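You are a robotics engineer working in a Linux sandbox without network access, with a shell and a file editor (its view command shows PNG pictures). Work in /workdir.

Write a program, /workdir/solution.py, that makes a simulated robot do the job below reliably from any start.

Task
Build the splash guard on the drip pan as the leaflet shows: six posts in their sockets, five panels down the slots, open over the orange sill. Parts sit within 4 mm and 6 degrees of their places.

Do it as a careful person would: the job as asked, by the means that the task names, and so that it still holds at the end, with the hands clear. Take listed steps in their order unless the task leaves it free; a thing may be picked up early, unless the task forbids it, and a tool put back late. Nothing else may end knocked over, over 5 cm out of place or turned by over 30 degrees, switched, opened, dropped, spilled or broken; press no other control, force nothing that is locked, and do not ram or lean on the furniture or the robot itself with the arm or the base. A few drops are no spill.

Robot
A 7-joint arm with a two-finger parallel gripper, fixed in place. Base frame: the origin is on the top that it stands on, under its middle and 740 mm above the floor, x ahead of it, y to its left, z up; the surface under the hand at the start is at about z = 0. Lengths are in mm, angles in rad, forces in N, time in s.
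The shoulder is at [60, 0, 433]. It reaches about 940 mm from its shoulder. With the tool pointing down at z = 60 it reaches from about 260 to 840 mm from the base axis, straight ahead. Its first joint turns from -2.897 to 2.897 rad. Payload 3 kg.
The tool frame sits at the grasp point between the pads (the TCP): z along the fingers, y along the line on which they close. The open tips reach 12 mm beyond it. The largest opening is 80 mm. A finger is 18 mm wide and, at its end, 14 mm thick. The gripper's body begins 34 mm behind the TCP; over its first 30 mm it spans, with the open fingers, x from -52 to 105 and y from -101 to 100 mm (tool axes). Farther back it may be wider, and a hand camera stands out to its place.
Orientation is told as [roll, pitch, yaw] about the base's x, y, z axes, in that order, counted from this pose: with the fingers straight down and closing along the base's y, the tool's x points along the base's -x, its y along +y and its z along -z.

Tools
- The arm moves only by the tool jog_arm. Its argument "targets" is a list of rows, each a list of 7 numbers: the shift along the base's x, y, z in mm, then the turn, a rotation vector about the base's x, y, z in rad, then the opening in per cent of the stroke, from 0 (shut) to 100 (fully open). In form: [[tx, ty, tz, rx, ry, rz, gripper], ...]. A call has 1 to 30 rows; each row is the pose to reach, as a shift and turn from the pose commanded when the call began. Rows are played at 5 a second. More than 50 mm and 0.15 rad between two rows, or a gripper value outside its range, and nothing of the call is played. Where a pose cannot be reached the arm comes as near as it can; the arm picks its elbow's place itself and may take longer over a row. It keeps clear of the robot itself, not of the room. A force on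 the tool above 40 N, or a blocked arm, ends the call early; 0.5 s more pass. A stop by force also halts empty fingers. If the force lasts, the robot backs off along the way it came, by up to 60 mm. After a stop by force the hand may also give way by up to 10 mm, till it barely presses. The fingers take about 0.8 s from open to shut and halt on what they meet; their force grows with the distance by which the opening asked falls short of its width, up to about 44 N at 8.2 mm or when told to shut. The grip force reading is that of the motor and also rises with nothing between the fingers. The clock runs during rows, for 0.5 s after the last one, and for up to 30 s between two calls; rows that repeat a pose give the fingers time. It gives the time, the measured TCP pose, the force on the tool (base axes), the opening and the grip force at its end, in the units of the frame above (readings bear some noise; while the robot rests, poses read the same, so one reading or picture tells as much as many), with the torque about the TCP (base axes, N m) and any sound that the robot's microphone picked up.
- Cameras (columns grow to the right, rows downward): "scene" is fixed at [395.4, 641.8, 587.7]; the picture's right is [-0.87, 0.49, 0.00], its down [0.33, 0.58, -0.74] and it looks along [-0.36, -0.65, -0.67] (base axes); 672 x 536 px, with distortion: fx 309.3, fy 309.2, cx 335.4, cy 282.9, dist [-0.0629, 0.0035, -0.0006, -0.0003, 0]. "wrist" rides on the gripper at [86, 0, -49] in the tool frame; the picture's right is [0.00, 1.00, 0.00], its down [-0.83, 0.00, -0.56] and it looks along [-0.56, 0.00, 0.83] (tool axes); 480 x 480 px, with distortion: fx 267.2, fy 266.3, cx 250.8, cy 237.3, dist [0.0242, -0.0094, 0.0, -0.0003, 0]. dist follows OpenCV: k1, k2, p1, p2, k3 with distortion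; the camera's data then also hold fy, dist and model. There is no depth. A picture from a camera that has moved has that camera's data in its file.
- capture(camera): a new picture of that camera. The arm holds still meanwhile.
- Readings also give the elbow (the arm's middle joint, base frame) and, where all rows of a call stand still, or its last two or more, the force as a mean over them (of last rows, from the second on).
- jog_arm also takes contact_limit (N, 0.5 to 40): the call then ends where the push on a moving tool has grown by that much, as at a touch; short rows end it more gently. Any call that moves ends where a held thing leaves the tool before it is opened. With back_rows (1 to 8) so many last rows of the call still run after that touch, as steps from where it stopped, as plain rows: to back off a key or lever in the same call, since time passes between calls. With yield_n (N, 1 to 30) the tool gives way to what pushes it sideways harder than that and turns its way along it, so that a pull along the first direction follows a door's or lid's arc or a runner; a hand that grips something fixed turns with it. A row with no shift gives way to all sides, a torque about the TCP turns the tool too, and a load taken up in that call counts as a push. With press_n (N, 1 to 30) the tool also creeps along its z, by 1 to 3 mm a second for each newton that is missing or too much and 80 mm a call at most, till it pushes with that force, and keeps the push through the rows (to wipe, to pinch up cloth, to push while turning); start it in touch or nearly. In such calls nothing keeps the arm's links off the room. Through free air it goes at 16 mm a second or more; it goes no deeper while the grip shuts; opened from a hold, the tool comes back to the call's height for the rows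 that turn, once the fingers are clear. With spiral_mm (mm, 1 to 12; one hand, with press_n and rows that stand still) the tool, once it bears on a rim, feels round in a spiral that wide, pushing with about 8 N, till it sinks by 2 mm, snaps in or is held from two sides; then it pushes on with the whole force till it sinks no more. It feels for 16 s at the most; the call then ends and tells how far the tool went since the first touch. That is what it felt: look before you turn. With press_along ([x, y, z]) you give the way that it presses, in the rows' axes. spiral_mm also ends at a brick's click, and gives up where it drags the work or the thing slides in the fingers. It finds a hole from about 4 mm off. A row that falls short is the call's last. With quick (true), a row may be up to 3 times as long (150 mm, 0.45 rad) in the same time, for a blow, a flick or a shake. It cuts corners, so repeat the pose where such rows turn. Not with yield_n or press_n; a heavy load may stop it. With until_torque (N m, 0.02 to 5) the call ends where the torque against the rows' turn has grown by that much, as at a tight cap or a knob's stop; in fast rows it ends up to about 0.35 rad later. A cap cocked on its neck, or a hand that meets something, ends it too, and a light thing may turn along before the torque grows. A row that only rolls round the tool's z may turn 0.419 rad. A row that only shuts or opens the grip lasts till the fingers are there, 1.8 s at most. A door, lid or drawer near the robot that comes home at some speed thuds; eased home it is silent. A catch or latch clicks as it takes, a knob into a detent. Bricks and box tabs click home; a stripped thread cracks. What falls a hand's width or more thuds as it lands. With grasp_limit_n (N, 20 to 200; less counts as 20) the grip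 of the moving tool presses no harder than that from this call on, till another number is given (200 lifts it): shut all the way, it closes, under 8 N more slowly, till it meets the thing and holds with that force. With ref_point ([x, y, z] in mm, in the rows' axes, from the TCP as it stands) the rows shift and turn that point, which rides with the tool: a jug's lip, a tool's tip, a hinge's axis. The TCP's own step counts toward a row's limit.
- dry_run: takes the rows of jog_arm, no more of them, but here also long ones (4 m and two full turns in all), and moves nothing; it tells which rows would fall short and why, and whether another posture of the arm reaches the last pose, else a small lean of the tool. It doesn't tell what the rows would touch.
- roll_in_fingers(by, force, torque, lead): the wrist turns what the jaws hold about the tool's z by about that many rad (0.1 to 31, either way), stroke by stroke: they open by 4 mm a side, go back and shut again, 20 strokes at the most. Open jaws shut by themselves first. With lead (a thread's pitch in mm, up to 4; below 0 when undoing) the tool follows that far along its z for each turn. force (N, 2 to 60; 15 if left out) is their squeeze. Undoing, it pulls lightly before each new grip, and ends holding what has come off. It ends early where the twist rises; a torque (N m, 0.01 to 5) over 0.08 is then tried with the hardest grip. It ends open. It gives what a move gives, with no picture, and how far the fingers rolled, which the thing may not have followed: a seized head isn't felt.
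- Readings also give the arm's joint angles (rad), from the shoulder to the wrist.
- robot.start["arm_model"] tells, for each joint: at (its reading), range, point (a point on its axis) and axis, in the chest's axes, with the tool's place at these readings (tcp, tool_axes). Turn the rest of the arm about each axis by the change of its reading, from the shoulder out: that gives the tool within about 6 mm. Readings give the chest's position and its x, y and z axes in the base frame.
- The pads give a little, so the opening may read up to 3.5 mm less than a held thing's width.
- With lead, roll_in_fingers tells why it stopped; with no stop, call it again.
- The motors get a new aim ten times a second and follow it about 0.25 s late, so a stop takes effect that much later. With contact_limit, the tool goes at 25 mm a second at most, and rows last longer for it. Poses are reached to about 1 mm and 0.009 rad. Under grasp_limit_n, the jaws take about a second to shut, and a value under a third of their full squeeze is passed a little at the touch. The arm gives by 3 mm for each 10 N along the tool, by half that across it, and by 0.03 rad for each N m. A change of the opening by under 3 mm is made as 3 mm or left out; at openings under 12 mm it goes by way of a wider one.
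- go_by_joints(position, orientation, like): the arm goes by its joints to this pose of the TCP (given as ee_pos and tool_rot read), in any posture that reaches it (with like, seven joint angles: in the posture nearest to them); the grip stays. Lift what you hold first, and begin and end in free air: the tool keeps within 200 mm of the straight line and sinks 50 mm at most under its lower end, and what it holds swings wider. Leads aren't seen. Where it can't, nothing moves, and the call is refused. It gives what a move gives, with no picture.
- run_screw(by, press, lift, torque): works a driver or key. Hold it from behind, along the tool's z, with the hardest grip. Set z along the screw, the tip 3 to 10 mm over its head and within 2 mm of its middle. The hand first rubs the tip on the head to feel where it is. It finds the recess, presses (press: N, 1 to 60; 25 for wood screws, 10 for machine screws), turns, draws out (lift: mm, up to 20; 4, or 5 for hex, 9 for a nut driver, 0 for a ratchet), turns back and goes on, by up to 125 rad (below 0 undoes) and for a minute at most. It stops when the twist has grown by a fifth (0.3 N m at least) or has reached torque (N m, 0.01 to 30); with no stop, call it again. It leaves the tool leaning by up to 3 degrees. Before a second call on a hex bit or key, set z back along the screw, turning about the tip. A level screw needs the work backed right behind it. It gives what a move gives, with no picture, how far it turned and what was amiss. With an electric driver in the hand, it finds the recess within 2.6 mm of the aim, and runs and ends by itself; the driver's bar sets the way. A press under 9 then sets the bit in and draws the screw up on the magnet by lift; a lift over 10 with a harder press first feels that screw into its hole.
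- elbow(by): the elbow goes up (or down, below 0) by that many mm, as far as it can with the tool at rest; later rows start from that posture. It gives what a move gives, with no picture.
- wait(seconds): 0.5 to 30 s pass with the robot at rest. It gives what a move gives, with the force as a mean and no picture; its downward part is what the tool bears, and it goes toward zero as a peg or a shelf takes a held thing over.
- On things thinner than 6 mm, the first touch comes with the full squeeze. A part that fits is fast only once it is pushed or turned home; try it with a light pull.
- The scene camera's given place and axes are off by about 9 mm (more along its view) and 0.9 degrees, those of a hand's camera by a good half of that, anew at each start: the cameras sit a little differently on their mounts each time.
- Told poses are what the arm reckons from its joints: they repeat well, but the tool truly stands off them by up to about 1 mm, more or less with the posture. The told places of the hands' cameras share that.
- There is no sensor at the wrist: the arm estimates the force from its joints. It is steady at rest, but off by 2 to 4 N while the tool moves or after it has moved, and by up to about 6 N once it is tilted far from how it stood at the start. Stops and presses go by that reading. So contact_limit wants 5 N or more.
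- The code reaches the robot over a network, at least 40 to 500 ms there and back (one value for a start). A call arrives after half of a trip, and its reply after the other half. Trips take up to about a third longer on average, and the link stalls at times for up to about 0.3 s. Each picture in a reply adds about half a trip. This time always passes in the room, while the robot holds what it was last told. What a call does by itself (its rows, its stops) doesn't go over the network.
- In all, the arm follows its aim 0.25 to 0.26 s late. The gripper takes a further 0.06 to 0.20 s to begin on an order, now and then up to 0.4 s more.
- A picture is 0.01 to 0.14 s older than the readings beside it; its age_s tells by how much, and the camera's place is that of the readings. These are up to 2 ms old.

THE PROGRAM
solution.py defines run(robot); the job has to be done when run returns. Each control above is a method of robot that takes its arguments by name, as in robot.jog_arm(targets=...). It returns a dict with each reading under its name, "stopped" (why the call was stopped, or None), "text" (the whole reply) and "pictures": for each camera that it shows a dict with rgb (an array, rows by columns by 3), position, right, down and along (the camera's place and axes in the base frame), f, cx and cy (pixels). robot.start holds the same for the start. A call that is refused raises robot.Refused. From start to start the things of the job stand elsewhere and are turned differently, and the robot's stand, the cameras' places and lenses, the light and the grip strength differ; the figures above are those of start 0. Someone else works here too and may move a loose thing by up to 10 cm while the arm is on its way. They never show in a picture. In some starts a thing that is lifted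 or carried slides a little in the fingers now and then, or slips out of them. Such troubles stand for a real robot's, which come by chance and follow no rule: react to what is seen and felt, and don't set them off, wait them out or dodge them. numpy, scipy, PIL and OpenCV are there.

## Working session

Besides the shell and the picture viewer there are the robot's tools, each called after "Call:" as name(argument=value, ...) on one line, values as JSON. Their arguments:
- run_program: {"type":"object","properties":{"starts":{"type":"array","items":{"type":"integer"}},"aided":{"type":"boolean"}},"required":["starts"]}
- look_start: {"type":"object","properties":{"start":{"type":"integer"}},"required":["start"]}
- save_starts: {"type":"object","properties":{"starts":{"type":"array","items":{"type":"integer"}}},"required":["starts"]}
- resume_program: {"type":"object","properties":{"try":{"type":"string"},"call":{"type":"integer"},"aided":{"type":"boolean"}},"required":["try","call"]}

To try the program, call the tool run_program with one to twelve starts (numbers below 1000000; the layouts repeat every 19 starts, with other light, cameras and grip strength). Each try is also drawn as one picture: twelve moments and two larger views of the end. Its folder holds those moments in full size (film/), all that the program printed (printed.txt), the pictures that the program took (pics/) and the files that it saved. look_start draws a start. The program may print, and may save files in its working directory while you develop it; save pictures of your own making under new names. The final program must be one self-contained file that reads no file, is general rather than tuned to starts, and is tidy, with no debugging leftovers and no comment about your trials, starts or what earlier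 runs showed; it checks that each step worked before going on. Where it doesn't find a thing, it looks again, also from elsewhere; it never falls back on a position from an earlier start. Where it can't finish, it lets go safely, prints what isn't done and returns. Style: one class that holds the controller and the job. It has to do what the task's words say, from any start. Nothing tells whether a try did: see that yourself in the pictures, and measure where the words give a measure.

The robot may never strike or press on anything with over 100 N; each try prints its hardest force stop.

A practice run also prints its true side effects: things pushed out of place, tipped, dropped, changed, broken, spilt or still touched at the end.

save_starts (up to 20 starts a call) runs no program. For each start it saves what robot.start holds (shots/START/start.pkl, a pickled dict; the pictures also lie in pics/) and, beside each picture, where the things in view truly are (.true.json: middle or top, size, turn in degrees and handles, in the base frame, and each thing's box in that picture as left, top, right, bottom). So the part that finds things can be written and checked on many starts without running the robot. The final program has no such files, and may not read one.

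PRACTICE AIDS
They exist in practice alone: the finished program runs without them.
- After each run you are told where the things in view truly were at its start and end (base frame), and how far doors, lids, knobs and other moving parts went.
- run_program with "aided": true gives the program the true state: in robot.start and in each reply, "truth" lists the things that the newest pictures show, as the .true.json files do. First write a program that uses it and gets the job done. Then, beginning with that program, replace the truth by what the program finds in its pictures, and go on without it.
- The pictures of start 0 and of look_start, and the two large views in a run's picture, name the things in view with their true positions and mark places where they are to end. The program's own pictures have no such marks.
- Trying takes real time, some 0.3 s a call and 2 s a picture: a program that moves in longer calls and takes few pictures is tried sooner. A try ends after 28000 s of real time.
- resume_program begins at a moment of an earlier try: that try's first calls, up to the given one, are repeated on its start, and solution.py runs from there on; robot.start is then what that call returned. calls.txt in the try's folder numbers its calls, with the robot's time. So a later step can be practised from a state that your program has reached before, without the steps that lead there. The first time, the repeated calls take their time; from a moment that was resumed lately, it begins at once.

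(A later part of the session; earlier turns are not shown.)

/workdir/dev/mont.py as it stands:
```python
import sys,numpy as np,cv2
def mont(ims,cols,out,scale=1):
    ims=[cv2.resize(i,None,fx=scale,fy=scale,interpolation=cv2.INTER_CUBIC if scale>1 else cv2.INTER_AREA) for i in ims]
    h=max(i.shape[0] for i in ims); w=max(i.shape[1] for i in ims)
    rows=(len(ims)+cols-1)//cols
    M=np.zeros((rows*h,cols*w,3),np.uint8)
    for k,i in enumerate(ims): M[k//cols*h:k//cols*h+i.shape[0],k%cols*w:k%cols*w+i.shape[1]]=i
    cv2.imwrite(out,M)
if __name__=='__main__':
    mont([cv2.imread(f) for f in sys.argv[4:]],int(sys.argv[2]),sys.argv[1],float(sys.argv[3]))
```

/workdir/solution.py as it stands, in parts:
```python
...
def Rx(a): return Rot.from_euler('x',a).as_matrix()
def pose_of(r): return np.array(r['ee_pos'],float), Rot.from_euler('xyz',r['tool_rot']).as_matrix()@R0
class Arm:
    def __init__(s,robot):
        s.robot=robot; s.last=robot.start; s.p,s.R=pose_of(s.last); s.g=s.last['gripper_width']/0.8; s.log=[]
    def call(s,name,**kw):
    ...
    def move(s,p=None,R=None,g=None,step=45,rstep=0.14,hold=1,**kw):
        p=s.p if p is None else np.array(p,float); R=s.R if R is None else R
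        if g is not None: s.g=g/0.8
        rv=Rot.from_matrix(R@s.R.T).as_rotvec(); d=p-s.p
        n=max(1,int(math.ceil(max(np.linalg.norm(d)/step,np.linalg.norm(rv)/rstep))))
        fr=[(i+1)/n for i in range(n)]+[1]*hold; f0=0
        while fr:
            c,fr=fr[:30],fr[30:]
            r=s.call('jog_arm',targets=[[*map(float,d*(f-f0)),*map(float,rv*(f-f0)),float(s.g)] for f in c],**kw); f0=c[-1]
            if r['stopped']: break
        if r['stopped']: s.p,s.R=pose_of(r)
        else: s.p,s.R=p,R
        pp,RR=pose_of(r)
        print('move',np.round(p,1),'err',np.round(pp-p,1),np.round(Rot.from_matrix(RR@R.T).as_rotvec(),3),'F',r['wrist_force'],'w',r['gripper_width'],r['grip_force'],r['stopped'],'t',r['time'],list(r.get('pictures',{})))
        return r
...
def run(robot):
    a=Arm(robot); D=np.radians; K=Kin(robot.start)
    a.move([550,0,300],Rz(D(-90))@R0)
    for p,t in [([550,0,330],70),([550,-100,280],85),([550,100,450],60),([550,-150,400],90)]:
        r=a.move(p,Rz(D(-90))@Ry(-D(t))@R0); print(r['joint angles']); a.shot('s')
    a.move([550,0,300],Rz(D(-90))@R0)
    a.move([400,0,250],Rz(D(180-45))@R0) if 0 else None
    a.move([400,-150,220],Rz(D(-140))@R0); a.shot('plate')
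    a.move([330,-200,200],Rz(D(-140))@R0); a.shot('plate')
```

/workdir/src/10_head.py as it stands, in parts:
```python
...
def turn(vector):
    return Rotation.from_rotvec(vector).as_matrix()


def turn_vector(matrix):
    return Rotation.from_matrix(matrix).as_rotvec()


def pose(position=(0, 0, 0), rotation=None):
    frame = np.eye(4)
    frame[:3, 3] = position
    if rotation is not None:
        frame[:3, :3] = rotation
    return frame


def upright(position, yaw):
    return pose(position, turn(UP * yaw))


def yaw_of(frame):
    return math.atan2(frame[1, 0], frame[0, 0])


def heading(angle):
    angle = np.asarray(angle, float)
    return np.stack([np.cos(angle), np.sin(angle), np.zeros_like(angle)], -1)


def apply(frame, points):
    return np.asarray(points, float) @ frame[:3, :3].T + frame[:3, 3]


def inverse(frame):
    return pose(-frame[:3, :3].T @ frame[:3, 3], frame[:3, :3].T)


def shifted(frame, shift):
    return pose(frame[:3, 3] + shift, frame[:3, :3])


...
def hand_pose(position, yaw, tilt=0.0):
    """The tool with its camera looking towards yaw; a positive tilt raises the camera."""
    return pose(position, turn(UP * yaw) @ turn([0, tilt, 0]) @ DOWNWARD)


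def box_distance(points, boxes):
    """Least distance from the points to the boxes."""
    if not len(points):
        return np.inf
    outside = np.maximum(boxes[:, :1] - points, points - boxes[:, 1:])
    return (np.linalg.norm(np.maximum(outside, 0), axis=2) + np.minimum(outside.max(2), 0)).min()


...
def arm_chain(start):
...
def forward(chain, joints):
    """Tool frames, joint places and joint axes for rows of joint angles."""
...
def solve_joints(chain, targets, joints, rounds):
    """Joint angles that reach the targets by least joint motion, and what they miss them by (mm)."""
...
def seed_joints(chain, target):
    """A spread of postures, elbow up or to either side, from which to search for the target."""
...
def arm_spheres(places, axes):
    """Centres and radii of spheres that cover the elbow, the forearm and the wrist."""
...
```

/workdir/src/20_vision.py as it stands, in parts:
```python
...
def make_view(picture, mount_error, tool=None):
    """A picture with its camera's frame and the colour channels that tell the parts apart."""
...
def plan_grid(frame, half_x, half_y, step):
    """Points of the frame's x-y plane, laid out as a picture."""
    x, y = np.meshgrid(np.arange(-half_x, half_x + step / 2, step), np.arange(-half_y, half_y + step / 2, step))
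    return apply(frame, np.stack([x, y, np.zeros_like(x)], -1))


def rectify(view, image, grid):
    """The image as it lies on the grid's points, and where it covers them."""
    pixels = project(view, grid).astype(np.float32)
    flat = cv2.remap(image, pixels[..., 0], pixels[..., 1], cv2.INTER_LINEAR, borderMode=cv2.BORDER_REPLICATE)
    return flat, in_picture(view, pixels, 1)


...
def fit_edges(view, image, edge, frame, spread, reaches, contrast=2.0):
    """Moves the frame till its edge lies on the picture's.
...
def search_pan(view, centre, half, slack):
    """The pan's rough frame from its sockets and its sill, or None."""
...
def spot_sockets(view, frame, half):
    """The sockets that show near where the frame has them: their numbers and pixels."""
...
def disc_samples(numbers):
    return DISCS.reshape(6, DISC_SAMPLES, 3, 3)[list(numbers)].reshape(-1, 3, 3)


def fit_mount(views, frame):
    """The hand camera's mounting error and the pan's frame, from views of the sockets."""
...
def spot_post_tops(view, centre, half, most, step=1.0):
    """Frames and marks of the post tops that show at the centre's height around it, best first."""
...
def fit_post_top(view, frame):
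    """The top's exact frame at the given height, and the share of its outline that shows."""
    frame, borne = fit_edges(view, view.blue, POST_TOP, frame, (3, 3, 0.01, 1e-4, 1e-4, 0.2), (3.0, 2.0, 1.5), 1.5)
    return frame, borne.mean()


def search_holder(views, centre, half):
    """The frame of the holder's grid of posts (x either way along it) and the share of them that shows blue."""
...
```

```bash
cd /workdir; cat > src/30_motion.py <<'EOF'
# ---------------------------------------------------------------- the controller and the job

class Setback(Exception):
    """A step did not work; the job may look again and retry it."""


class GuardBuilder:
    """Drives the arm and builds the guard."""

    CLEAR_Z = 128.0     # nothing on the board stands higher

    def __init__(self, robot):
        self.robot = robot
        self.chain = arm_chain(robot.start)
        self.note(robot.start)
        self.opening = min(self.width, STROKE)
        self.mount_error = np.zeros(6)
        self.board = None
        self.pan = None
        self.load = np.zeros((0, 3))
        self.posts_in_holder = []
        self.panels_in_rack = []
        self.posts_set = set()
        self.panels_set = set()
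        self.random = np.random.default_rng(0)

    # ------------------------------------------------------------ moving

    def note(self, reply):
        self.tool = pose(reply["ee_pos"], Rotation.from_euler("xyz", reply["tool_rot"]).as_matrix() @ DOWNWARD)
        self.joints = np.array(reply["joint angles"], float)
        self.force = np.array(reply["wrist_force"], float)
        self.width = reply["gripper_width"]
        self.stopped = reply["stopped"]

    def rows_to(self, targets, step):
        """Rows of jog_arm that lead from the present pose through the targets in straight lines."""
        rows, start = [], self.tool
        for target in targets:
            shift, spin = target[:3, 3] - start[:3, 3], turn_vector(target[:3, :3] @ start[:3, :3].T)
            count = max(1, math.ceil(max(np.linalg.norm(shift) / step, np.linalg.norm(spin) / 0.12)))
            for share in np.arange(1, count + 1) / count:
                rotation = turn(share * spin) @ start[:3, :3] @ self.tool[:3, :3].T
                row = np.r_[start[:3, 3] + share * shift - self.tool[:3, 3], turn_vector(rotation), 100 * self.opening / STROKE]
                rows.append(row.tolist())
            start = target
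        return rows

    def jog(self, *targets, step=35.0, **options):
        """Straight moves; tells whether they ran without a stop."""
        rows = self.rows_to(targets, step)
        self.note(self.robot.jog_arm(targets=rows[:30], **options))
        if len(rows) > 30 and not self.stopped:
            return self.jog(targets[-1], step=step, **options)
        return not self.stopped

    def settle(self, target):
        """Takes the tool to the target to within a fraction of a millimetre."""
        for _ in range(4):
            distance, angle = gap(self.tool, target)
            if distance < 0.35 and angle < 0.004:
                return
            if not self.jog(target):
                break
        distance, angle = gap(self.tool, target)
        if distance > 1.5 or angle > 0.02:
            raise Setback(f"the hand stays {distance:.0f} mm from its aim")

    def set_opening(self, opening):
        self.opening = opening
        self.note(self.robot.jog_arm(targets=[[0.0] * 6 + [100 * opening / STROKE]] * 2))

    def arm_clearance(self, places, axes):
        """Distance of the arm from the wall and the shelf over the bench."""
        centres, radii = arm_spheres(places, axes)
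        if self.board is None:
            depth = np.linalg.norm((centres - self.chain.points[0])[..., :2], axis=-1) - 270
        else:
            depth = apply(inverse(self.board), centres)[..., 1]
        shelf = np.hypot(np.maximum(SHELF_Y - depth, 0), np.maximum(SHELF_Z - centres[..., 2], 0))
        return (np.minimum.reduce([shelf, WALL_Y - depth, centres[..., 2] - self.CLEAR_Z]) - radii).min(1)

    def column_clearance(self, tools):
        """How far the hand keeps from the distance that the robot demands from its own column."""
        points = np.array([(0, 60, -70, 1), (0, -60, -70, 1), (0, 0, -70, 1), (86, 0, -49, 1)], float)
        radius = np.linalg.norm((tools @ points.T)[:, :2] - self.chain.points[0, :2, None], axis=1)
        return (radius - (141, 141, 141, 120)).min(1)

    def rate_paths(self, paths):
        """For straight paths that end in free air: the cost of the best posture for each, and its joints there."""
        paths = np.array(paths)
        seeds = np.array([np.vstack([seed_joints(self.chain, path[0]), self.joints]) for path in paths])
        joints, cost = seeds.reshape(-1, 7), 0.0
        for k in range(paths.shape[1]):
            previous = joints
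            joints, miss = solve_joints(self.chain, np.repeat(paths[:, k], seeds.shape[1], 0), joints, 5 if k else 22)
            tools, places, axes = forward(self.chain, joints)
            room = self.arm_clearance(places, axes)
            margin = np.minimum(joints - self.chain.low, self.chain.high - joints).min(1)
            here = (np.maximum(60 - room, 0) / 20) ** 2 + (np.maximum(0.3 - margin, 0) / 0.12) ** 2
            here += (np.maximum(1.0 - joints[:, 3], 0) / 0.2) ** 2 + (np.maximum(0.45 - np.abs(joints[:, 5]), 0) / 0.25) ** 2
            here += (np.maximum(620 - places[:, 3, 2], 0) / 150) ** 2 + np.abs(joints[:, 4]) / 2
            here += (np.maximum(12 - self.column_clearance(tools), 0) / 8) ** 2
            if k:
                here += (np.abs(joints - previous).max(1) / 0.35) ** 2
            bad = (miss > 1.5) | (room < 15) | (margin < 0.03) | (self.column_clearance(tools) < 0)
            cost = np.maximum(cost, np.where(bad, np.inf, here))
        cost = (cost + 0.35 * np.abs(joints - self.joints).max(1) + 0.1 * np.abs(joints - self.joints).sum(1))
        cost = cost.reshape(len(paths), -1)
        best = cost.argmin(1)
        return cost.min(1), joints.reshape(len(paths), -1, 7)[np.arange(len(paths)), best]

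    def swing_faults(self, starts, ends):
        """For moves by the joints: by how many mm each comes too near to something (0 if it is clear)."""
        shares = np.linspace(0, 1, 15)[:, None, None]
        tools, places, axes = forward(self.chain, (starts + shares * (ends - starts)).reshape(-1, 7))
        hull = np.vstack([[(x, y, z) for x in (-32, 32) for y in (-102, 102) for z in (-34, -110)],
                          [(105, 0, -34), (0, 54, 12), (0, -54, 12)], self.load])
        points = np.einsum("nij,kj->nki", tools[:, :3, :3], hull) + tools[:, None, :3, 3]
        rooms = [self.arm_clearance(places, axes) - 15, self.column_clearance(tools), points[..., 2].min(1) - self.CLEAR_Z]
        if self.board is not None:
            local = apply(inverse(self.board), points)
            beside = np.maximum(np.abs(local[..., 0]) - LEAFLET[-1, 0], local[..., 2] - LEAFLET[-1, 2])
            ahead = 0.88 * (np.interp(local[..., 2], LEAFLET[[0, -1], 2], LEAFLET[[0, -1], 1]) - local[..., 1])
            rooms.append(np.maximum(beside, ahead).min(1) - 15)
        rooms = np.stack(rooms).reshape(len(rooms), len(shares), -1)
        places = tools[:, :3, 3].reshape(len(shares), -1, 3)
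        sag = np.minimum(places[0, :, 2], places[-1, :, 2]) - places[..., 2].min(0) - 35
        stray = np.linalg.norm(places - places[0] - shares * (places[-1] - places[0]), axis=2).max(0) - 160
        allowed = np.minimum(np.minimum(rooms[:, 0], rooms[:, -1]), 0)
        faults = np.maximum.reduce([(allowed - rooms.min(1)).max(0) - 2, sag, stray, np.zeros_like(sag)])
        return faults, rooms[:, -1].min(0)

    def route(self, start, end, depth=2):
        """Postures that lead clear of everything from one posture to another, or None."""
        if self.swing_faults(start[None], end[None])[0][0] == 0:
            return [end]
        if depth == 0:
            return None
        spread = np.linspace(0.05, 0.6, 300)[:, None] * (1, 0.7, 1, 0.7, 1, 0.7, 0.5)
        vias = start + self.random.uniform(0.3, 0.7, (300, 1)) * (end - start) + spread * self.random.normal(size=(300, 7))
        vias = np.clip(vias, self.chain.low + 0.1, self.chain.high - 0.1)
        first, room = self.swing_faults(np.tile(start, (300, 1)), vias)
        second, _ = self.swing_faults(vias, np.tile(end, (300, 1)))
        length = np.linalg.norm(vias - start, axis=1) + np.linalg.norm(vias - end, axis=1)
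        cost = np.where(room > 10, length + first + second + 5 * (first + second > 0), np.inf)
        for k in np.argsort(cost)[:3]:
            if np.isfinite(cost[k]):
                legs = [self.route(start, vias[k], depth - 1), self.route(vias[k], end, depth - 1)]
                if None not in legs:
                    return legs[0] + legs[1]
        return None

    def travel(self, target, joints):
        """Goes through free air to the target, in the posture given."""
        postures = self.route(self.joints, joints)
        if postures is None:
            raise Setback("no clear way for the arm")
        frames = list(forward(self.chain, np.array(postures))[0][:-1]) + [target]
        for frame, posture in zip(frames, postures):
            angles = Rotation.from_matrix(frame[:3, :3] @ DOWNWARD).as_euler("xyz")
            try:
                self.note(self.robot.go_by_joints(position=frame[:3, 3].tolist(), orientation=angles.tolist(),
                                                  like=posture.tolist()))
            except self.robot.Refused as refusal:
                raise Setback(f"the arm refuses the way: {refusal}") from None
            if self.stopped:
                raise Setback(self.stopped)

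    def travel_to_best(self, paths, extra=0.0):
        """Goes to the free end of the cheapest path and tells which one that is."""
        cost, joints = self.rate_paths(paths)
        cost = cost + extra
        for k in np.argsort(cost)[:4]:
            if not np.isfinite(cost[k]):
                break
            try:
                self.travel(paths[k][-1], joints[k])
                return k
            except Setback:
                if self.stopped:
                    raise
        raise Setback("no posture of the arm gets there")

    def obstacles(self, without=None):
        """Points on everything that the hand's body has to keep clear of."""
        posts = self.posts_in_holder + [self.seat_of_post(k) for k in self.posts_set]
        panels = self.panels_in_rack + [self.seat_of_panel(k) for k in self.panels_set]
        ring = POST_RADIUS * heading(np.arange(8) * np.pi / 4)
        post_points = np.vstack([ring - depth * UP for depth in (0, 20, 40, 60)])
        panel_points = np.array([(x, 0, -z) for x in np.linspace(-0.5, 0.5, 11) * PANEL_LENGTH for z in (0, 20, 40)])
        return np.vstack([apply(self.board, LEAFLET)]
                         + [apply(frame, post_points) for frame in posts if frame is not without]
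                         + [apply(frame, panel_points) for frame in panels if frame is not without])

    def crowding(self, tools, without=None):
        """A cost for how near the hand's body comes to things in each of these poses."""
        points = self.obstacles(without)
        room = np.array([box_distance(apply(inverse(tool), points), HAND_BOXES) for tool in tools])
        return np.where(room < 3, np.inf, (np.maximum(18 - room, 0) / 8) ** 2)

    def rise_path(self, tool, lift, straight=None):
        """Poses from the tool's up by the lift; after the straight part they also lead away from the robot's column."""
        offset = (tool[:3, 3] - self.chain.points[0]) * (1, 1, 0)
        radius = np.linalg.norm(offset)
        straight = lift if straight is None else min(straight, lift)
        away = offset / radius * max(300 - radius, 0) if straight < lift else 0 * offset
        return ([shifted(tool, UP * straight * share) for share in (0, 0.5, 1)]
                + [shifted(tool, UP * straight + share * (away + UP * (lift - straight))) for share in (0.5, 1)])

    # ------------------------------------------------------------ looking

    def look(self, camera="wrist"):
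        picture = self.robot.capture(camera=camera)["pictures"][camera]
        return make_view(picture, self.mount_error if camera == "wrist" else np.zeros(6), self.tool)

    def look_from(self, eye, yaws, tilt=0.0):
        """A picture with the hand camera at eye(yaw), for whichever of the yaws suits the arm best."""
        tools = [hand_pose((0, 0, 0), yaw, tilt) for yaw in yaws]
        tools = [shifted(tool, eye(yaw) - tool[:3, :3] @ CAMERA_AT) for tool, yaw in zip(tools, yaws)]
        self.travel_to_best([[tool] for tool in tools], 0.0 if self.board is None else self.crowding(tools))
        return self.look()

    def look_down_on(self, point, height, lead):
        """A picture of the point from that much higher and that much short of it."""
        return self.look_from(lambda yaw: point + height * UP - lead * heading(yaw), np.arange(12) * np.pi / 6)

    def sweep(self):
        """Pictures of the bench from high postures that are clear of the shelf in any direction."""
        for bearing in (-0.3, 0.4, -1.0, 1.1):
            yield self.look_from(lambda yaw: self.chain.points[0] * (1, 1, 0) + 270 * heading(yaw) + 380 * UP, [bearing])

    def find_kit(self):
        """Rough frames of the pan and the board."""
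        pictures = self.robot.start["pictures"]
        views = [make_view(pictures[camera], self.mount_error) for camera in ("scene", "wrist")]
        more = self.sweep()
        while True:
            pans = [search_pan(view, (450, -50), 500, 10) for view in views]
            pans = [pan for pan in pans if pan is not None]
            holder, share = search_holder(views, (450, -50), 550)
            if pans and share > 0.55:
                self.pan = pans[-1]
                return self.place_board(holder)
            views.append(next(more, None))
            if views[-1] is None:
                raise Setback("the kit is not to be seen")

    def place_board(self, holder):
        if (self.pan[:3, 3] - holder[:3, 3]) @ holder[:3, 0] < 0:
            holder = holder @ upright((0, 0, 0), np.pi)
        self.board = holder @ pose(-HOLDER_AT)

    def calibrate(self):
        """Finds how the hand camera sits on its mount, by rolling the wrist over the pan."""
        middle = self.pan[:3, 3] * (1, 1, 0)
        bearing = math.atan2(*(middle - self.chain.points[0])[1::-1])
        self.travel_to_best([[hand_pose(middle + 250 * UP, bearing + turned)] for turned in (-0.8, -0.4, 0.0)])
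        views = [self.look()]
        for roll in np.linspace(self.joints[6], self.joints[6] - 3.6, 4)[1:]:
            joints = np.r_[self.joints[:6], max(roll, self.chain.low[6] + 0.1)]
            self.travel(forward(self.chain, joints[None])[0][0], joints)
            views.append(self.look())
        pans = [search_pan(view, middle, 320, 8) for view in views]
        pans = [pan for pan in pans if pan is not None]
        fitted = fit_mount(views, pans[-1] if pans else self.pan)
        if fitted is None:
            raise Setback("the views of the pan do not agree")
        self.mount_error, pan = fitted
        self.pan = upright(np.r_[pan[:2, 3], RIM_Z], yaw_of(pan))

    def seat_of_post(self, k):
        return self.pan @ SOCKETS[k] @ pose(UP * POST_BODY)

    def seat_of_panel(self, k):
        """The panel between sockets k and k + 1; its frame lies in the middle of its top edge, x along it."""
        return self.pan @ upright((SOCKET_PLACES[k] + SOCKET_PLACES[k + 1]) / 2 + UP * PANEL_HEIGHT, (k + 2) * np.pi / 3)

EOF
cat > dev/job1.py <<'EOF'
    def survey_holder(self):
        centre = apply(self.board, HOLDER_AT + UP * HOLDER_TOP_Z)
        view = self.look_down_on(centre, 190, 50)
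        tops = spot_post_tops(view, centre, 150, 8)
        tops = [fit_post_top(view, f)+(m,) for f, m in tops]
        for f,s,m in tops: print('top', f[:3,3].round(1), round(np.degrees(yaw_of(f))%120,1), round(s,2), round(m,2))
        self.posts_in_holder = [f for f,s,m in tops if s>0.5][:6]
        holder, share = search_holder([view], centre, 200); self.place_board(holder); print('board', self.board[:3,3], np.degrees(yaw_of(self.board)), share)

    def track_pan(self, view):
        numbers, pixels = spot_sockets(view, self.pan, 8)
        numbers=[k for k in numbers if k not in self.posts_set]
        frame, borne = fit_edges(view, view.gray, disc_samples(numbers), self.pan, (3,3,.3,.002,.002,.02), (4,2,1.5), 3)
        print('pan', numbers, borne.reshape(-1,32).mean(1).round(2), frame[:3,3].round(2), np.degrees(yaw_of(frame)).round(2))
        self.pan = frame

    def set_post(self, k):
        post = min(self.posts_in_holder, key=lambda f: np.linalg.norm(f[:2,3]-self.chain.points[0,:2]))
        opts = [(y, t) for t in np.radians([0, 12, -12, 20, -20]) for y in np.arange(12)*np.pi/6]
        grasps = [hand_pose((0,0,-14), y, t) for y,t in opts]
        picks = [self.rise_path(post@g, 128) for g in grasps]
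        seats = [self.seat_of_post(k)@g for g in grasps]
        pc = self.rate_paths([self.rise_path(s,122,45) for s in seats])[0] + self.crowding(seats)
        pc = np.tile(pc.reshape(5,3,4).min(1,keepdims=True),(1,3,1)).ravel()
        extra = pc + self.crowding([p[0] for p in picks], post) + np.array([abs(t)*8 for y,t in opts])
        i = self.travel_to_best(picks, extra); g = grasps[i]; print('grasp', np.degrees(opts[i]), self.joints)
        self.opening = 44
        self.jog(shifted(post@g, UP*70)); view = self.look()
        (f,m), = spot_post_tops(view, post[:3,3], 10, 1); f, s = fit_post_top(view, f)
        f = min([f@t for t in THIRDS], key=lambda x: gap(x,post)[1]); print('refit', (f[:3,3]-post[:3,3]).round(2), np.degrees(gap(f,post)[1]).round(1), m, s)
        self.posts_in_holder = [p for p in self.posts_in_holder if p is not post]; post = f
        self.jog(shifted(post@g, UP*32)); self.jog(post@g); self.settle(post@g)
        self.look()
        self.set_opening(0); held = inverse(self.tool)@post
        self.look()
        self.jog(shifted(self.tool, UP*25), step=10); self.jog(shifted(self.tool, UP*103))
        self.look()
        self.load = apply(held, [(0,0,-102)])
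        seats = [self.seat_of_post(k)@t@inverse(held) for t in THIRDS]
        paths = [self.rise_path(s,122,45) for s in seats]
        i = self.travel_to_best(paths, self.crowding(seats))
        aim = lambda h: shifted(self.seat_of_post(k)@THIRDS[i]@inverse(held), UP*h)
        self.jog(paths[i][3], aim(62)); self.track_pan(self.look())
        self.jog(aim(23)); self.settle(aim(23)); self.look()
        self.jog(aim(-3), step=4, contact_limit=8); print('INSERT', k, (self.tool[:3,3]-aim(0)[:3,3]).round(1), self.force, self.stopped)
        self.look()
        self.set_opening(40); self.load = np.zeros((0,3)); self.posts_set.add(k)
        self.jog(*self.rise_path(self.tool,70)[-1:]); view=self.look()
        f,s=fit_post_top(view,self.seat_of_post(k)); print('seat',(f[:3,3]-self.seat_of_post(k)[:3,3]).round(2),np.degrees(gap(f,self.seat_of_post(k))[1]).round(1),s)

    def build(self):
        self.find_kit(); self.calibrate(); print('mount', self.mount_error.round(4), self.pan[:3,3].round(2), np.degrees(yaw_of(self.pan)))
        self.survey_holder()
        for k in sorted(range(6), key=lambda k: -apply(inverse(self.board), self.seat_of_post(k)[:3,3])[1]):
            self.set_post(k)
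        centre = apply(self.board, RACK_AT + UP*RACK_TOP_Z); by=yaw_of(self.board)
        for yaws in ([by],[by+np.pi/2,by-np.pi/2],[by+np.pi]):
            try: self.look_from(lambda yaw: centre + 200*UP - 60*heading(yaw), yaws)
            except Setback as e: print(e)
        self.look('scene')

def run(robot):
    GuardBuilder(robot).build()
EOF
cat > dev/footer.py <<'EOF'


import pickle as _pk, time as _tm, traceback as _tb
class _Spy:
    def __init__(s, robot):
        s._r = robot; s.start = robot.start; s.Refused = robot.Refused; s._log = [('start', {}, dict(robot.start))]; s._n = 0
    def __getattr__(s, name):
        def f(**kw):
            try: r = getattr(s._r, name)(**kw)
            except s.Refused as e:
                print(f'  #{name} REFUSED {e}'); raise
            s._n += 1; s._log.append((name, kw, dict(r)))
            if 'ee_pos' in r:
                x = ''
                if name == 'go_by_joints': x = f" dq={np.abs(np.array(kw['like'])-r['joint angles']).max():.2f}"
                odd = [l for l in r['text'].split('\n') if any(w in l for w in ('leant', 'sound', 'heard', 'short', 'slid', 'left'))]
                print(f"  #{s._n} {name[:3]} t={r['time']} p={r['ee_pos']} F={r['wrist_force']} w={r['gripper_width']} q={np.round(r['joint angles'],2).tolist()}{x} {r['stopped'] or ''} {odd or ''}")
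            else: print(f"  #{s._n} {name} {r['text'] if name!='capture' else kw}")
            return r
        return f
_run = run
def run(robot):
    np.set_printoptions(suppress=True, precision=3, linewidth=200)
    spy = _Spy(robot)
    try: _run(spy)
    except Exception: print(_tb.format_exc())
    finally: _pk.dump(spy._log, open('log.pkl', 'wb'))
    print('\n'.join(['.'] * 700))
EOF
cat src/10* src/20* src/30* dev/job1.py dev/footer.py > solution.py; sed -i '$d' solution.py; sed -i '$d' dev/footer.py; python3 -c "import ast;ast.parse(open('solution.py').read())"
```

```text
(no output)
```

Call:
run_program(starts=[11], aided=true)

```text
start 11: the program ran to its end; ended at 163 s after 156 calls; force stops 0; side effects: none; picture: runs/007_start11/film.png
truly, at the start (base frame, mm): hexagonal drip pan middle [529.0, 83.0, 27.0], turned -135.0 degrees; slotted corner post middle [755.0, 380.0, 60.0], turned -135.0 degrees; slotted corner post middle [709.0, 334.0, 60.0], turned -110.0 degrees; slotted corner post middle [663.0, 288.0, 60.0], turned -85.0 degrees; slotted corner post middle [819.0, 317.0, 60.0], turned -60.0 degrees; slotted corner post middle [773.0, 271.0, 60.0], turned -35.0 degrees; slotted corner post middle [727.0, 225.0, 60.0], turned -10.0 degrees; guard panel middle [246.0, -58.0, 48.0], turned -135.0 degrees; guard panel middle [280.0, -92.0, 48.0], turned -135.0 degrees; guard panel middle [314.0, -126.0, 48.0], turned -135.0 degrees; guard panel middle [348.0, -160.0, 48.0], turned -135.0 degrees; guard panel middle [382.0, -194.0, 48.0], turned -135.0 degrees; splash guard leaflet middle [718.0, -106.0, 133.0], turned -135.0 degrees; splash guard kit board middle [529.0, 83.0, 14.0], turned -135.0 degrees
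truly, at the end (base frame, mm): hexagonal drip pan middle [526.0, 84.0, 27.0], turned -135.0 degrees; slotted corner post middle [396.0, 120.0, 66.0], turned 44.0 degrees; slotted corner post middle [430.0, -10.0, 66.0], turned -135.0 degrees; slotted corner post middle [560.0, -46.0, 66.0], turned 46.0 degrees; slotted corner post middle [819.0, 317.0, 60.0], turned -60.0 degrees; slotted corner post middle [622.0, 179.0, 66.0], turned -75.0 degrees; slotted corner post middle [656.0, 48.0, 66.0], turned -15.0 degrees; guard panel middle [246.0, -58.0, 48.0], turned -135.0 degrees; guard panel middle [280.0, -92.0, 48.0], turned -135.0 degrees; guard panel middle [314.0, -126.0, 48.0], turned -135.0 degrees; splash guard kit board middle [529.0, 83.0, 14.0], turned -135.0 degrees; splash guard leaflet middle [718.0, -106.0, 133.0], turned -135.0 degrees

  #140 jog t=145.7 p=[754.0, 381.0, 121.7] F=[2.1, -0.4, -0.3] w=23.9 q=[0.55, 1.15, -0.04, 1.09, -0.17, 0.77, -2.23]  
  #141 jog t=147.0 p=[753.6, 380.9, 224.4] F=[2.1, 0.3, -0.3] w=23.9 q=[0.56, 0.95, -0.05, 1.18, -0.15, 0.87, -2.26]  
  #142 capture {'camera': 'wrist'}
  #143 go_ t=151.7 p=[396.9, 121.1, 224.9] F=[2.2, 0.1, 0.7] w=23.9 q=[0.74, -0.06, -0.43, 2.74, 0.16, 0.64, 0.44] dq=0.07  
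  #144 jog t=152.9 p=[396.6, 120.7, 164.5] F=[0.9, -0.9, -0.7] w=23.9 q=[0.73, 0.16, -0.37, 2.72, 0.42, 0.47, 0.24]  
  #145 capture {'camera': 'wrist'}
pan [0, 5] [0.97 0.84] [527.11  85.22  33.74] 164.91
  #146 jog t=154.2 p=[397.5, 121.4, 127.1] F=[0.4, -1.0, -0.1] w=23.9 q=[0.72, 0.31, -0.31, 2.67, 0.62, 0.41, 0.09]  
  #147 jog t=155.0 p=[397.4, 120.3, 126.2] F=[0.1, -0.9, -0.3] w=23.9 q=[0.72, 0.31, -0.31, 2.67, 0.62, 0.4, 0.08]  
  #148 jog t=155.9 p=[396.4, 120.3, 126.0] F=[0.1, -0.7, 0.1] w=23.9 q=[0.72, 0.31, -0.31, 2.67, 0.62, 0.4, 0.08]  
  #149 jog t=156.7 p=[397.3, 121.5, 127.1] F=[0.2, -0.4, 0.2] w=23.9 q=[0.72, 0.31, -0.31, 2.67, 0.62, 0.41, 0.09]  
  #150 jog t=157.6 p=[396.9, 120.1, 126.1] F=[0.2, 0.0, 0.5] w=23.9 q=[0.72, 0.31, -0.31, 2.67, 0.62, 0.4, 0.08]  
  #151 capture {'camera': 'wrist'}
  #152 jog t=160.1 p=[396.9, 120.7, 102.5] F=[1.3, -1.4, 1.6] w=23.9 q=[0.66, 0.4, -0.24, 2.64, 0.72, 0.36, 0.0] stopped in row 7: the force on the tool changed by as much as was asked; the commanded pose now lies on the row's line, as far along as the tool got 
INSERT 0 [-0.1  0.1 -0.9] [ 1.3 -1.4  1.6] stopped in row 7: the force on the tool changed by as much as was asked; the commanded pose now lies on the row's line, as far along as the tool got
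  #153 capture {'camera': 'wrist'}
  #154 jog t=161.6 p=[397.1, 120.7, 102.5] F=[1.4, -1.2, 1.4] w=40.0 q=[0.67, 0.4, -0.24, 2.63, 0.7, 0.37, 0.01]  
  #155 jog t=162.6 p=[396.8, 120.5, 172.3] F=[0.5, -1.7, -0.8] w=40.0 q=[0.78, 0.14, -0.42, 2.72, 0.39, 0.5, 0.26]  
  #156 capture {'camera': 'wrist'}
seat [0.   0.97 0.  ] 0.2 0.96
Traceback (most recent call last):
  File "solution.py", line 862, in run
    try: _run(spy)
         ~~~~^^^^^
  File "solution.py", line 837, in run
    GuardBuilder(robot).build()
    ~~~~~~~~~~~~~~~~~~~~~~~~~^^
  File "solution.py", line 829, in build
    self.set_post(k)
    ~~~~~~~~~~~~~^^^
  File "solution.py", line 792, in set_post
    post = min(self.posts_in_holder, key=lambda f: np.linalg.norm(f[:2,3]-self.chain.points[0,:2]))
ValueError: min() iterable argument is empty
```

```bash
cd /workdir; grep -v '^  #' runs/007_start11/printed.txt | cut -c1-150 | head -60; grep -o 'dq=[0-9.]*' runs/007_start11/printed.txt | tr '\n' ' '
```

```text
mount [ 0.868 -3.82  11.302 -0.002  0.003 -0.005] [529.09  84.29  34.  ] 165.1956935414483
top [773.1 271.6 111. ] 84.9 1.0 0.9
top [708.8 335.6 111. ] 10.6 0.97 0.88
top [755.  381.9 111. ] 105.6 0.99 0.88
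top [662.6 289.2 111. ] 35.4 1.0 0.87
top [726.9 225.2 111. ] 110.4 0.99 0.83
board [514.686  96.199   0.   ] -138.00000000000003 0.5116659
grasp [180.   0.] [ 0.408  0.613  0.044  1.738 -0.031  0.791 -3.292]
refit [-0.17 -0.42  0.  ] 1.2 0.8130193 0.9333333333333333
pan [2, 3] [1. 1.] [527.53  83.95  33.59] 165.15
INSERT 2 [ 0.5 -0.6  0.2] [2.1 0.1 1. ] stopped in row 7: the force on the tool changed by as much as was asked; the commanded pose now lies on the ro
seat [ 0.41  0.11 -0.  ] 1.1 0.92
grasp [240.   0.] [ 0.585  0.744 -0.318  1.552  0.272  0.888  0.34 ]
refit [0.7  1.02 0.  ] 1.0 0.79791147 0.9466666666666667
pan [3] [1.] [526.82  84.07  33.58] 165.13
INSERT 3 [ 0.1 -0.   0.8] [ 1.4 -0.9  1.5] stopped in row 7: the force on the tool changed by as much as was asked; the commanded pose now lies on the
seat [ 0.42 -0.3  -0.  ] 0.6 0.92
grasp [0. 0.] [ 0.59   0.808 -0.15   1.401  0.133  0.939  0.22 ]
refit [0.27 0.02 0.  ] 0.6 0.75182277 0.96
pan [0, 1] [0.69 1.  ] [525.82  84.79  33.45] 164.96
INSERT 1 [ 0.4 -0.6  0.3] [ 1.6 -0.3  0.9] stopped in row 7: the force on the tool changed by as much as was asked; the commanded pose now lies on the
seat [ 1.78  0.53 -0.  ] 0.8 0.9466666666666667
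grasp [330.   0.] [ 0.354  0.93   0.014  1.175 -0.014  1.037 -0.585]
refit [0.2  1.25 0.  ] 0.2 0.6038981 0.7466666666666667
pan [4] [1.] [527.03  85.6   33.45] 164.87
INSERT 4 [0.4 0.2 0.9] [ 1.2 -0.8  1.8] stopped in row 7: the force on the tool changed by as much as was asked; the commanded pose now lies on the ro
seat [ 0.87  0.43 -0.  ] 0.7 0.7733333333333333
grasp [60. 12.] [ 0.56   0.96  -0.049  1.162 -0.14   0.881 -2.276]
refit [-1.09 -0.39  0.  ] 0.3 0.8193201 0.9333333333333333
pan [0, 5] [0.97 0.84] [527.11  85.22  33.74] 164.91
INSERT 0 [-0.1  0.1 -0.9] [ 1.3 -1.4  1.6] stopped in row 7: the force on the tool changed by as much as was asked; the commanded pose now lies on the
seat [0.   0.97 0.  ] 0.2 0.96
Traceback (most recent call last):
  File "solution.py", line 862, in run
    try: _run(spy)
         ~~~~^^^^^
  File "solution.py", line 837, in run
    GuardBuilder(robot).build()
    ~~~~~~~~~~~~~~~~~~~~~~~~~^^
  File "solution.py", line 829, in build
    self.set_post(k)
    ~~~~~~~~~~~~~^^^
  File "solution.py", line 792, in set_post
    post = min(self.posts_in_holder, key=lambda f: np.linalg.norm(f[:2,3]-self.chain.points[0,:2]))
ValueError: min() iterable argument is empty

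dq=0.05 dq=0.08 dq=0.12 dq=0.13 dq=0.03 dq=0.04 dq=0.07 dq=0.05 dq=0.00 dq=0.04 dq=0.05 dq=0.02 dq=0.06 dq=0.03 dq=0.05 dq=0.01 dq=0.02 dq=0.04 dq=0.07 
```

```bash
cd /workdir
cat > dev/ld.py <<'EOF'
import pickle,sys,glob
sys.path.insert(0,'/workdir/dev')
from mont import mont
exec(''.join(open(f).read() for f in sorted(glob.glob('/workdir/src/[12]*.py'))))
np.set_printoptions(suppress=True,precision=2,linewidth=200)
def tool_of(r): return pose(r["ee_pos"], Rotation.from_euler("xyz", r["tool_rot"]).as_matrix() @ DOWNWARD)
def load(run):
    d=glob.glob(f'/workdir/runs/{int(run):03d}_*')[0]; return pickle.load(open(d+'/log.pkl','rb'))
def shots(L):
    out={}; last=L[0][2]
    for n,(name,kw,r) in enumerate(L):
        if 'ee_pos' in r: last=r
        if name=='capture': out[n]=(r['pictures'][kw['camera']],tool_of(last),last['gripper_width'],r.get('truth'))
    return out
def bgr(pic,g=1.3): return np.clip(pic['rgb'][:,:,::-1].astype(float)*g,0,255).astype(np.uint8).copy()
EOF
python3 - <<'EOF'
exec(open('/workdir/dev/ld.py').read())
L=load(7); S=shots(L); print([(n,s[2]) for n,s in S.items()])
cmd=tool_of(L[0][2]); E=[]
ch=arm_chain(L[0][2])
for n,(name,kw,r) in enumerate(L[1:],1):
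    if name=='go_by_joints': cmd=pose(kw['position'],Rotation.from_euler('xyz',kw['orientation']).as_matrix()@DOWNWARD); d=None
    elif name=='jog_arm':
        d=np.array(kw['targets'][-1]); cmd=pose(cmd[:3,3]+d[:3],turn(d[3:6])@cmd[:3,:3])
    else: continue
    t=tool_of(r)
    if r['stopped']: cmd[2,3]=t[2,3]
    if 100<n<135: print(n,name[:3],'' if d is None else d[:3].round(1),'err',t[:3,3]-cmd[:3,3],turn_vector(t[:3,:3]@cmd[:3,:3].T)*1000)
ks=list(S)
mont([bgr(S[k][0]) for k in (ks[4],ks[5],ks[7],ks[8],ks[9],ks[10])],3,'pics/a.png')
EOF
```

```text
[(2, 79.9), (4, 79.9), (6, 79.9), (8, 79.9), (10, 79.9), (13, 43.9), (17, 43.9), (19, 23.9), (22, 23.9), (26, 23.9), (32, 23.9), (34, 23.9), (37, 40.0), (40, 43.9), (47, 43.9), (49, 23.9), (52, 23.9), (56, 23.9), (62, 23.9), (64, 23.9), (67, 40.0), (70, 43.9), (77, 43.9), (79, 23.9), (82, 23.9), (86, 23.9), (92, 23.9), (94, 23.9), (97, 40.0), (101, 43.9), (108, 43.9), (110, 23.8), (113, 23.8), (116, 23.8), (122, 23.8), (124, 23.8), (127, 39.8), (130, 43.7), (137, 43.7), (139, 23.9), (142, 23.9), (145, 23.9), (151, 23.9), (153, 23.9), (156, 40.0)]
102 jog [  0.5   0.5 -39.1] err [-0.08  0.06  0.4 ] [-1.64  1.14  2.87]
103 jog [ -0.3   0.2 -32.1] err [ 0.29 -0.22 -0.1 ] [-1.64  1.14  4.06]
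104 jog [-0.4  0.3  0.5] err [0.37 0.5  0.6 ] [-1.64  1.15 -3.76]
105 jog [-0.1 -0.7 -0.7] err [-0.36  0.32  0.3 ] [-1.65  1.14 -1.57]
106 jog [0.7 0.2 0.3] err [-0.19 -0.06 -0.4 ] [-1.64  1.14  0.61]
107 jog [-0.2  0.4  0.7] err [ 0.08 -0.14  0.2 ] [-1.64  1.14  2.8 ]
109 jog [0. 0. 0.] err [-0.02 -0.14 -0.1 ] [-1.64  1.14  2.8 ]
111 jog [ 0.  0. 25.] err [-0.62 -0.14 -0.4 ] [-3.29  2.29  2.8 ]
112 jog [  0.   0. 103.] err [-0.22 -0.04 -0.5 ] [-3.29  2.29  2.8 ]
114 go_  err [-0.77 -0.42 -0.24] [ 1.44  0.32 -0.36]
115 jog [  0.8   0.4 -59.8] err [ 0.37 -0.73  0.01] [ 2.89  0.63 -0.71]
117 jog [  0.2   1.  -39.3] err [-0.26 -0.11  0.17] [4.37 1.01 2.57]
118 jog [ 0.6 -0.6 -0.2] err [ 0.12 -0.19 -0.28] [-1.42  1.51  0.86]
119 jog [-0.4  0.1  0.4] err [ 0.49 -0.27 -0.63] [-5.73  0.34 -2.84]
120 jog [-0.4  0.1  0.3] err [-0.23  0.45 -0.38] [-0.83 -0.44  2.45]
121 jog [ 0.7 -0.7 -0.3] err [ 0.24  0.27 -0.13] [ 4.07 -1.22 -1.27]
123 jog [ -0.5   0.2 -26.3] err [0.62 0.49 0.  ] [ 2.65 -1.61 -4.98]
125 jog [0. 0. 0.] err [ 0.12  0.39 -0.2 ] [ 0.73 -2.12  3.03]
126 jog [ 0.  0. 70.] err [-0.58 -0.61  0.  ] [-0.23 -2.38  4.03]
128 go_  err [-0.02 -0.16 -0.  ] [-3.89  4.54  0.84]
129 jog [  0.    0.2 -58. ] err [-0.34  0.18 -0.3 ] [ 2.35  1.32 -0.82]
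131 jog [ -0.8  -0.7 -37.7] err [ 0.22 -0.39  0.2 ] [ 1.2  -3.1   4.76]
132 jog [ -0.6   0.6 -32.5] err [0.39 0.84 1.8 ] [-0.32 -1.22 -0.07]
133 jog [-0.2 -1.2 -1.6] err [0.16 0.37 0.6 ] [-3.22  3.1  -4.3 ]
134 jog [0.2 0.5 1.2] err [-0.28 -0.2   0.2 ] [-4.61 -2.29  1.27]
```

View /workdir/pics/a.png

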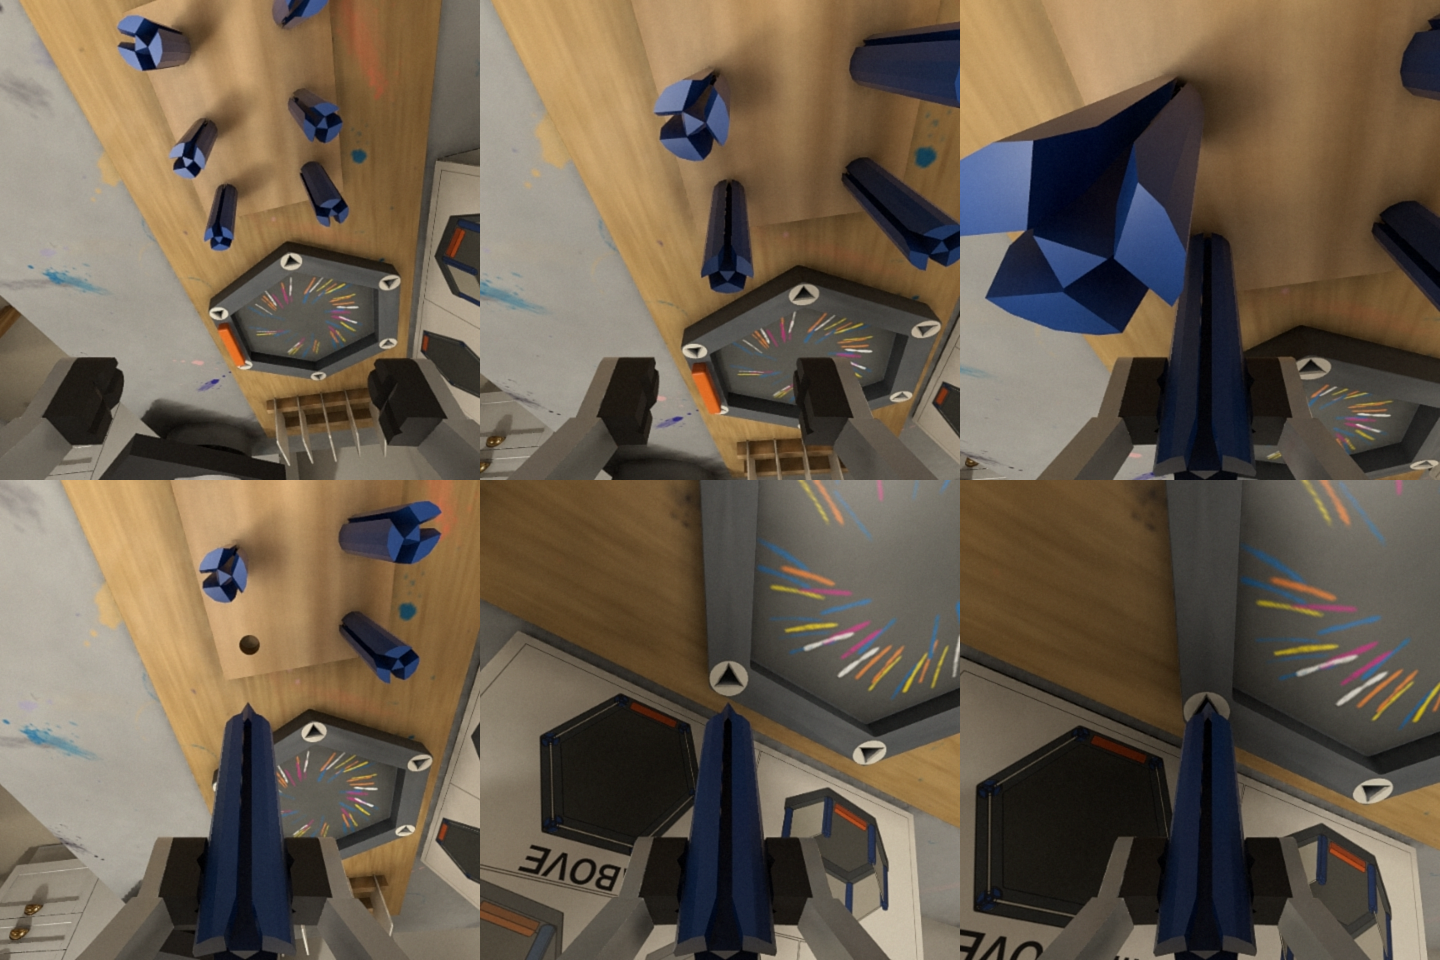

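```bash
cd /workdir
python3 - <<'EOF'
exec(open('/workdir/dev/ld.py').read())
L=load(2); P=[r['pictures']['wrist'] for t,r in L if t=='panel']
m=np.array([0.9,-2.4,12.3,.005,.003,-.003])
ims=[bgr(p,1.5) for p in P]
rows=[]
for p in P:
    v=make_view(p,m); g=plan_grid(upright((314,-126.3,88),np.radians(-135)),80,12,1/9)
    rows.append(np.clip(rectify(v,v.rgb,g)[0][:,:1440,::-1]*1.5,0,255).astype(np.uint8))
cv2.imwrite('pics/a.png',np.vstack([np.hstack(ims)]+[r[30:-30] for r in rows]))
EOF
```

```text
(no output)
```

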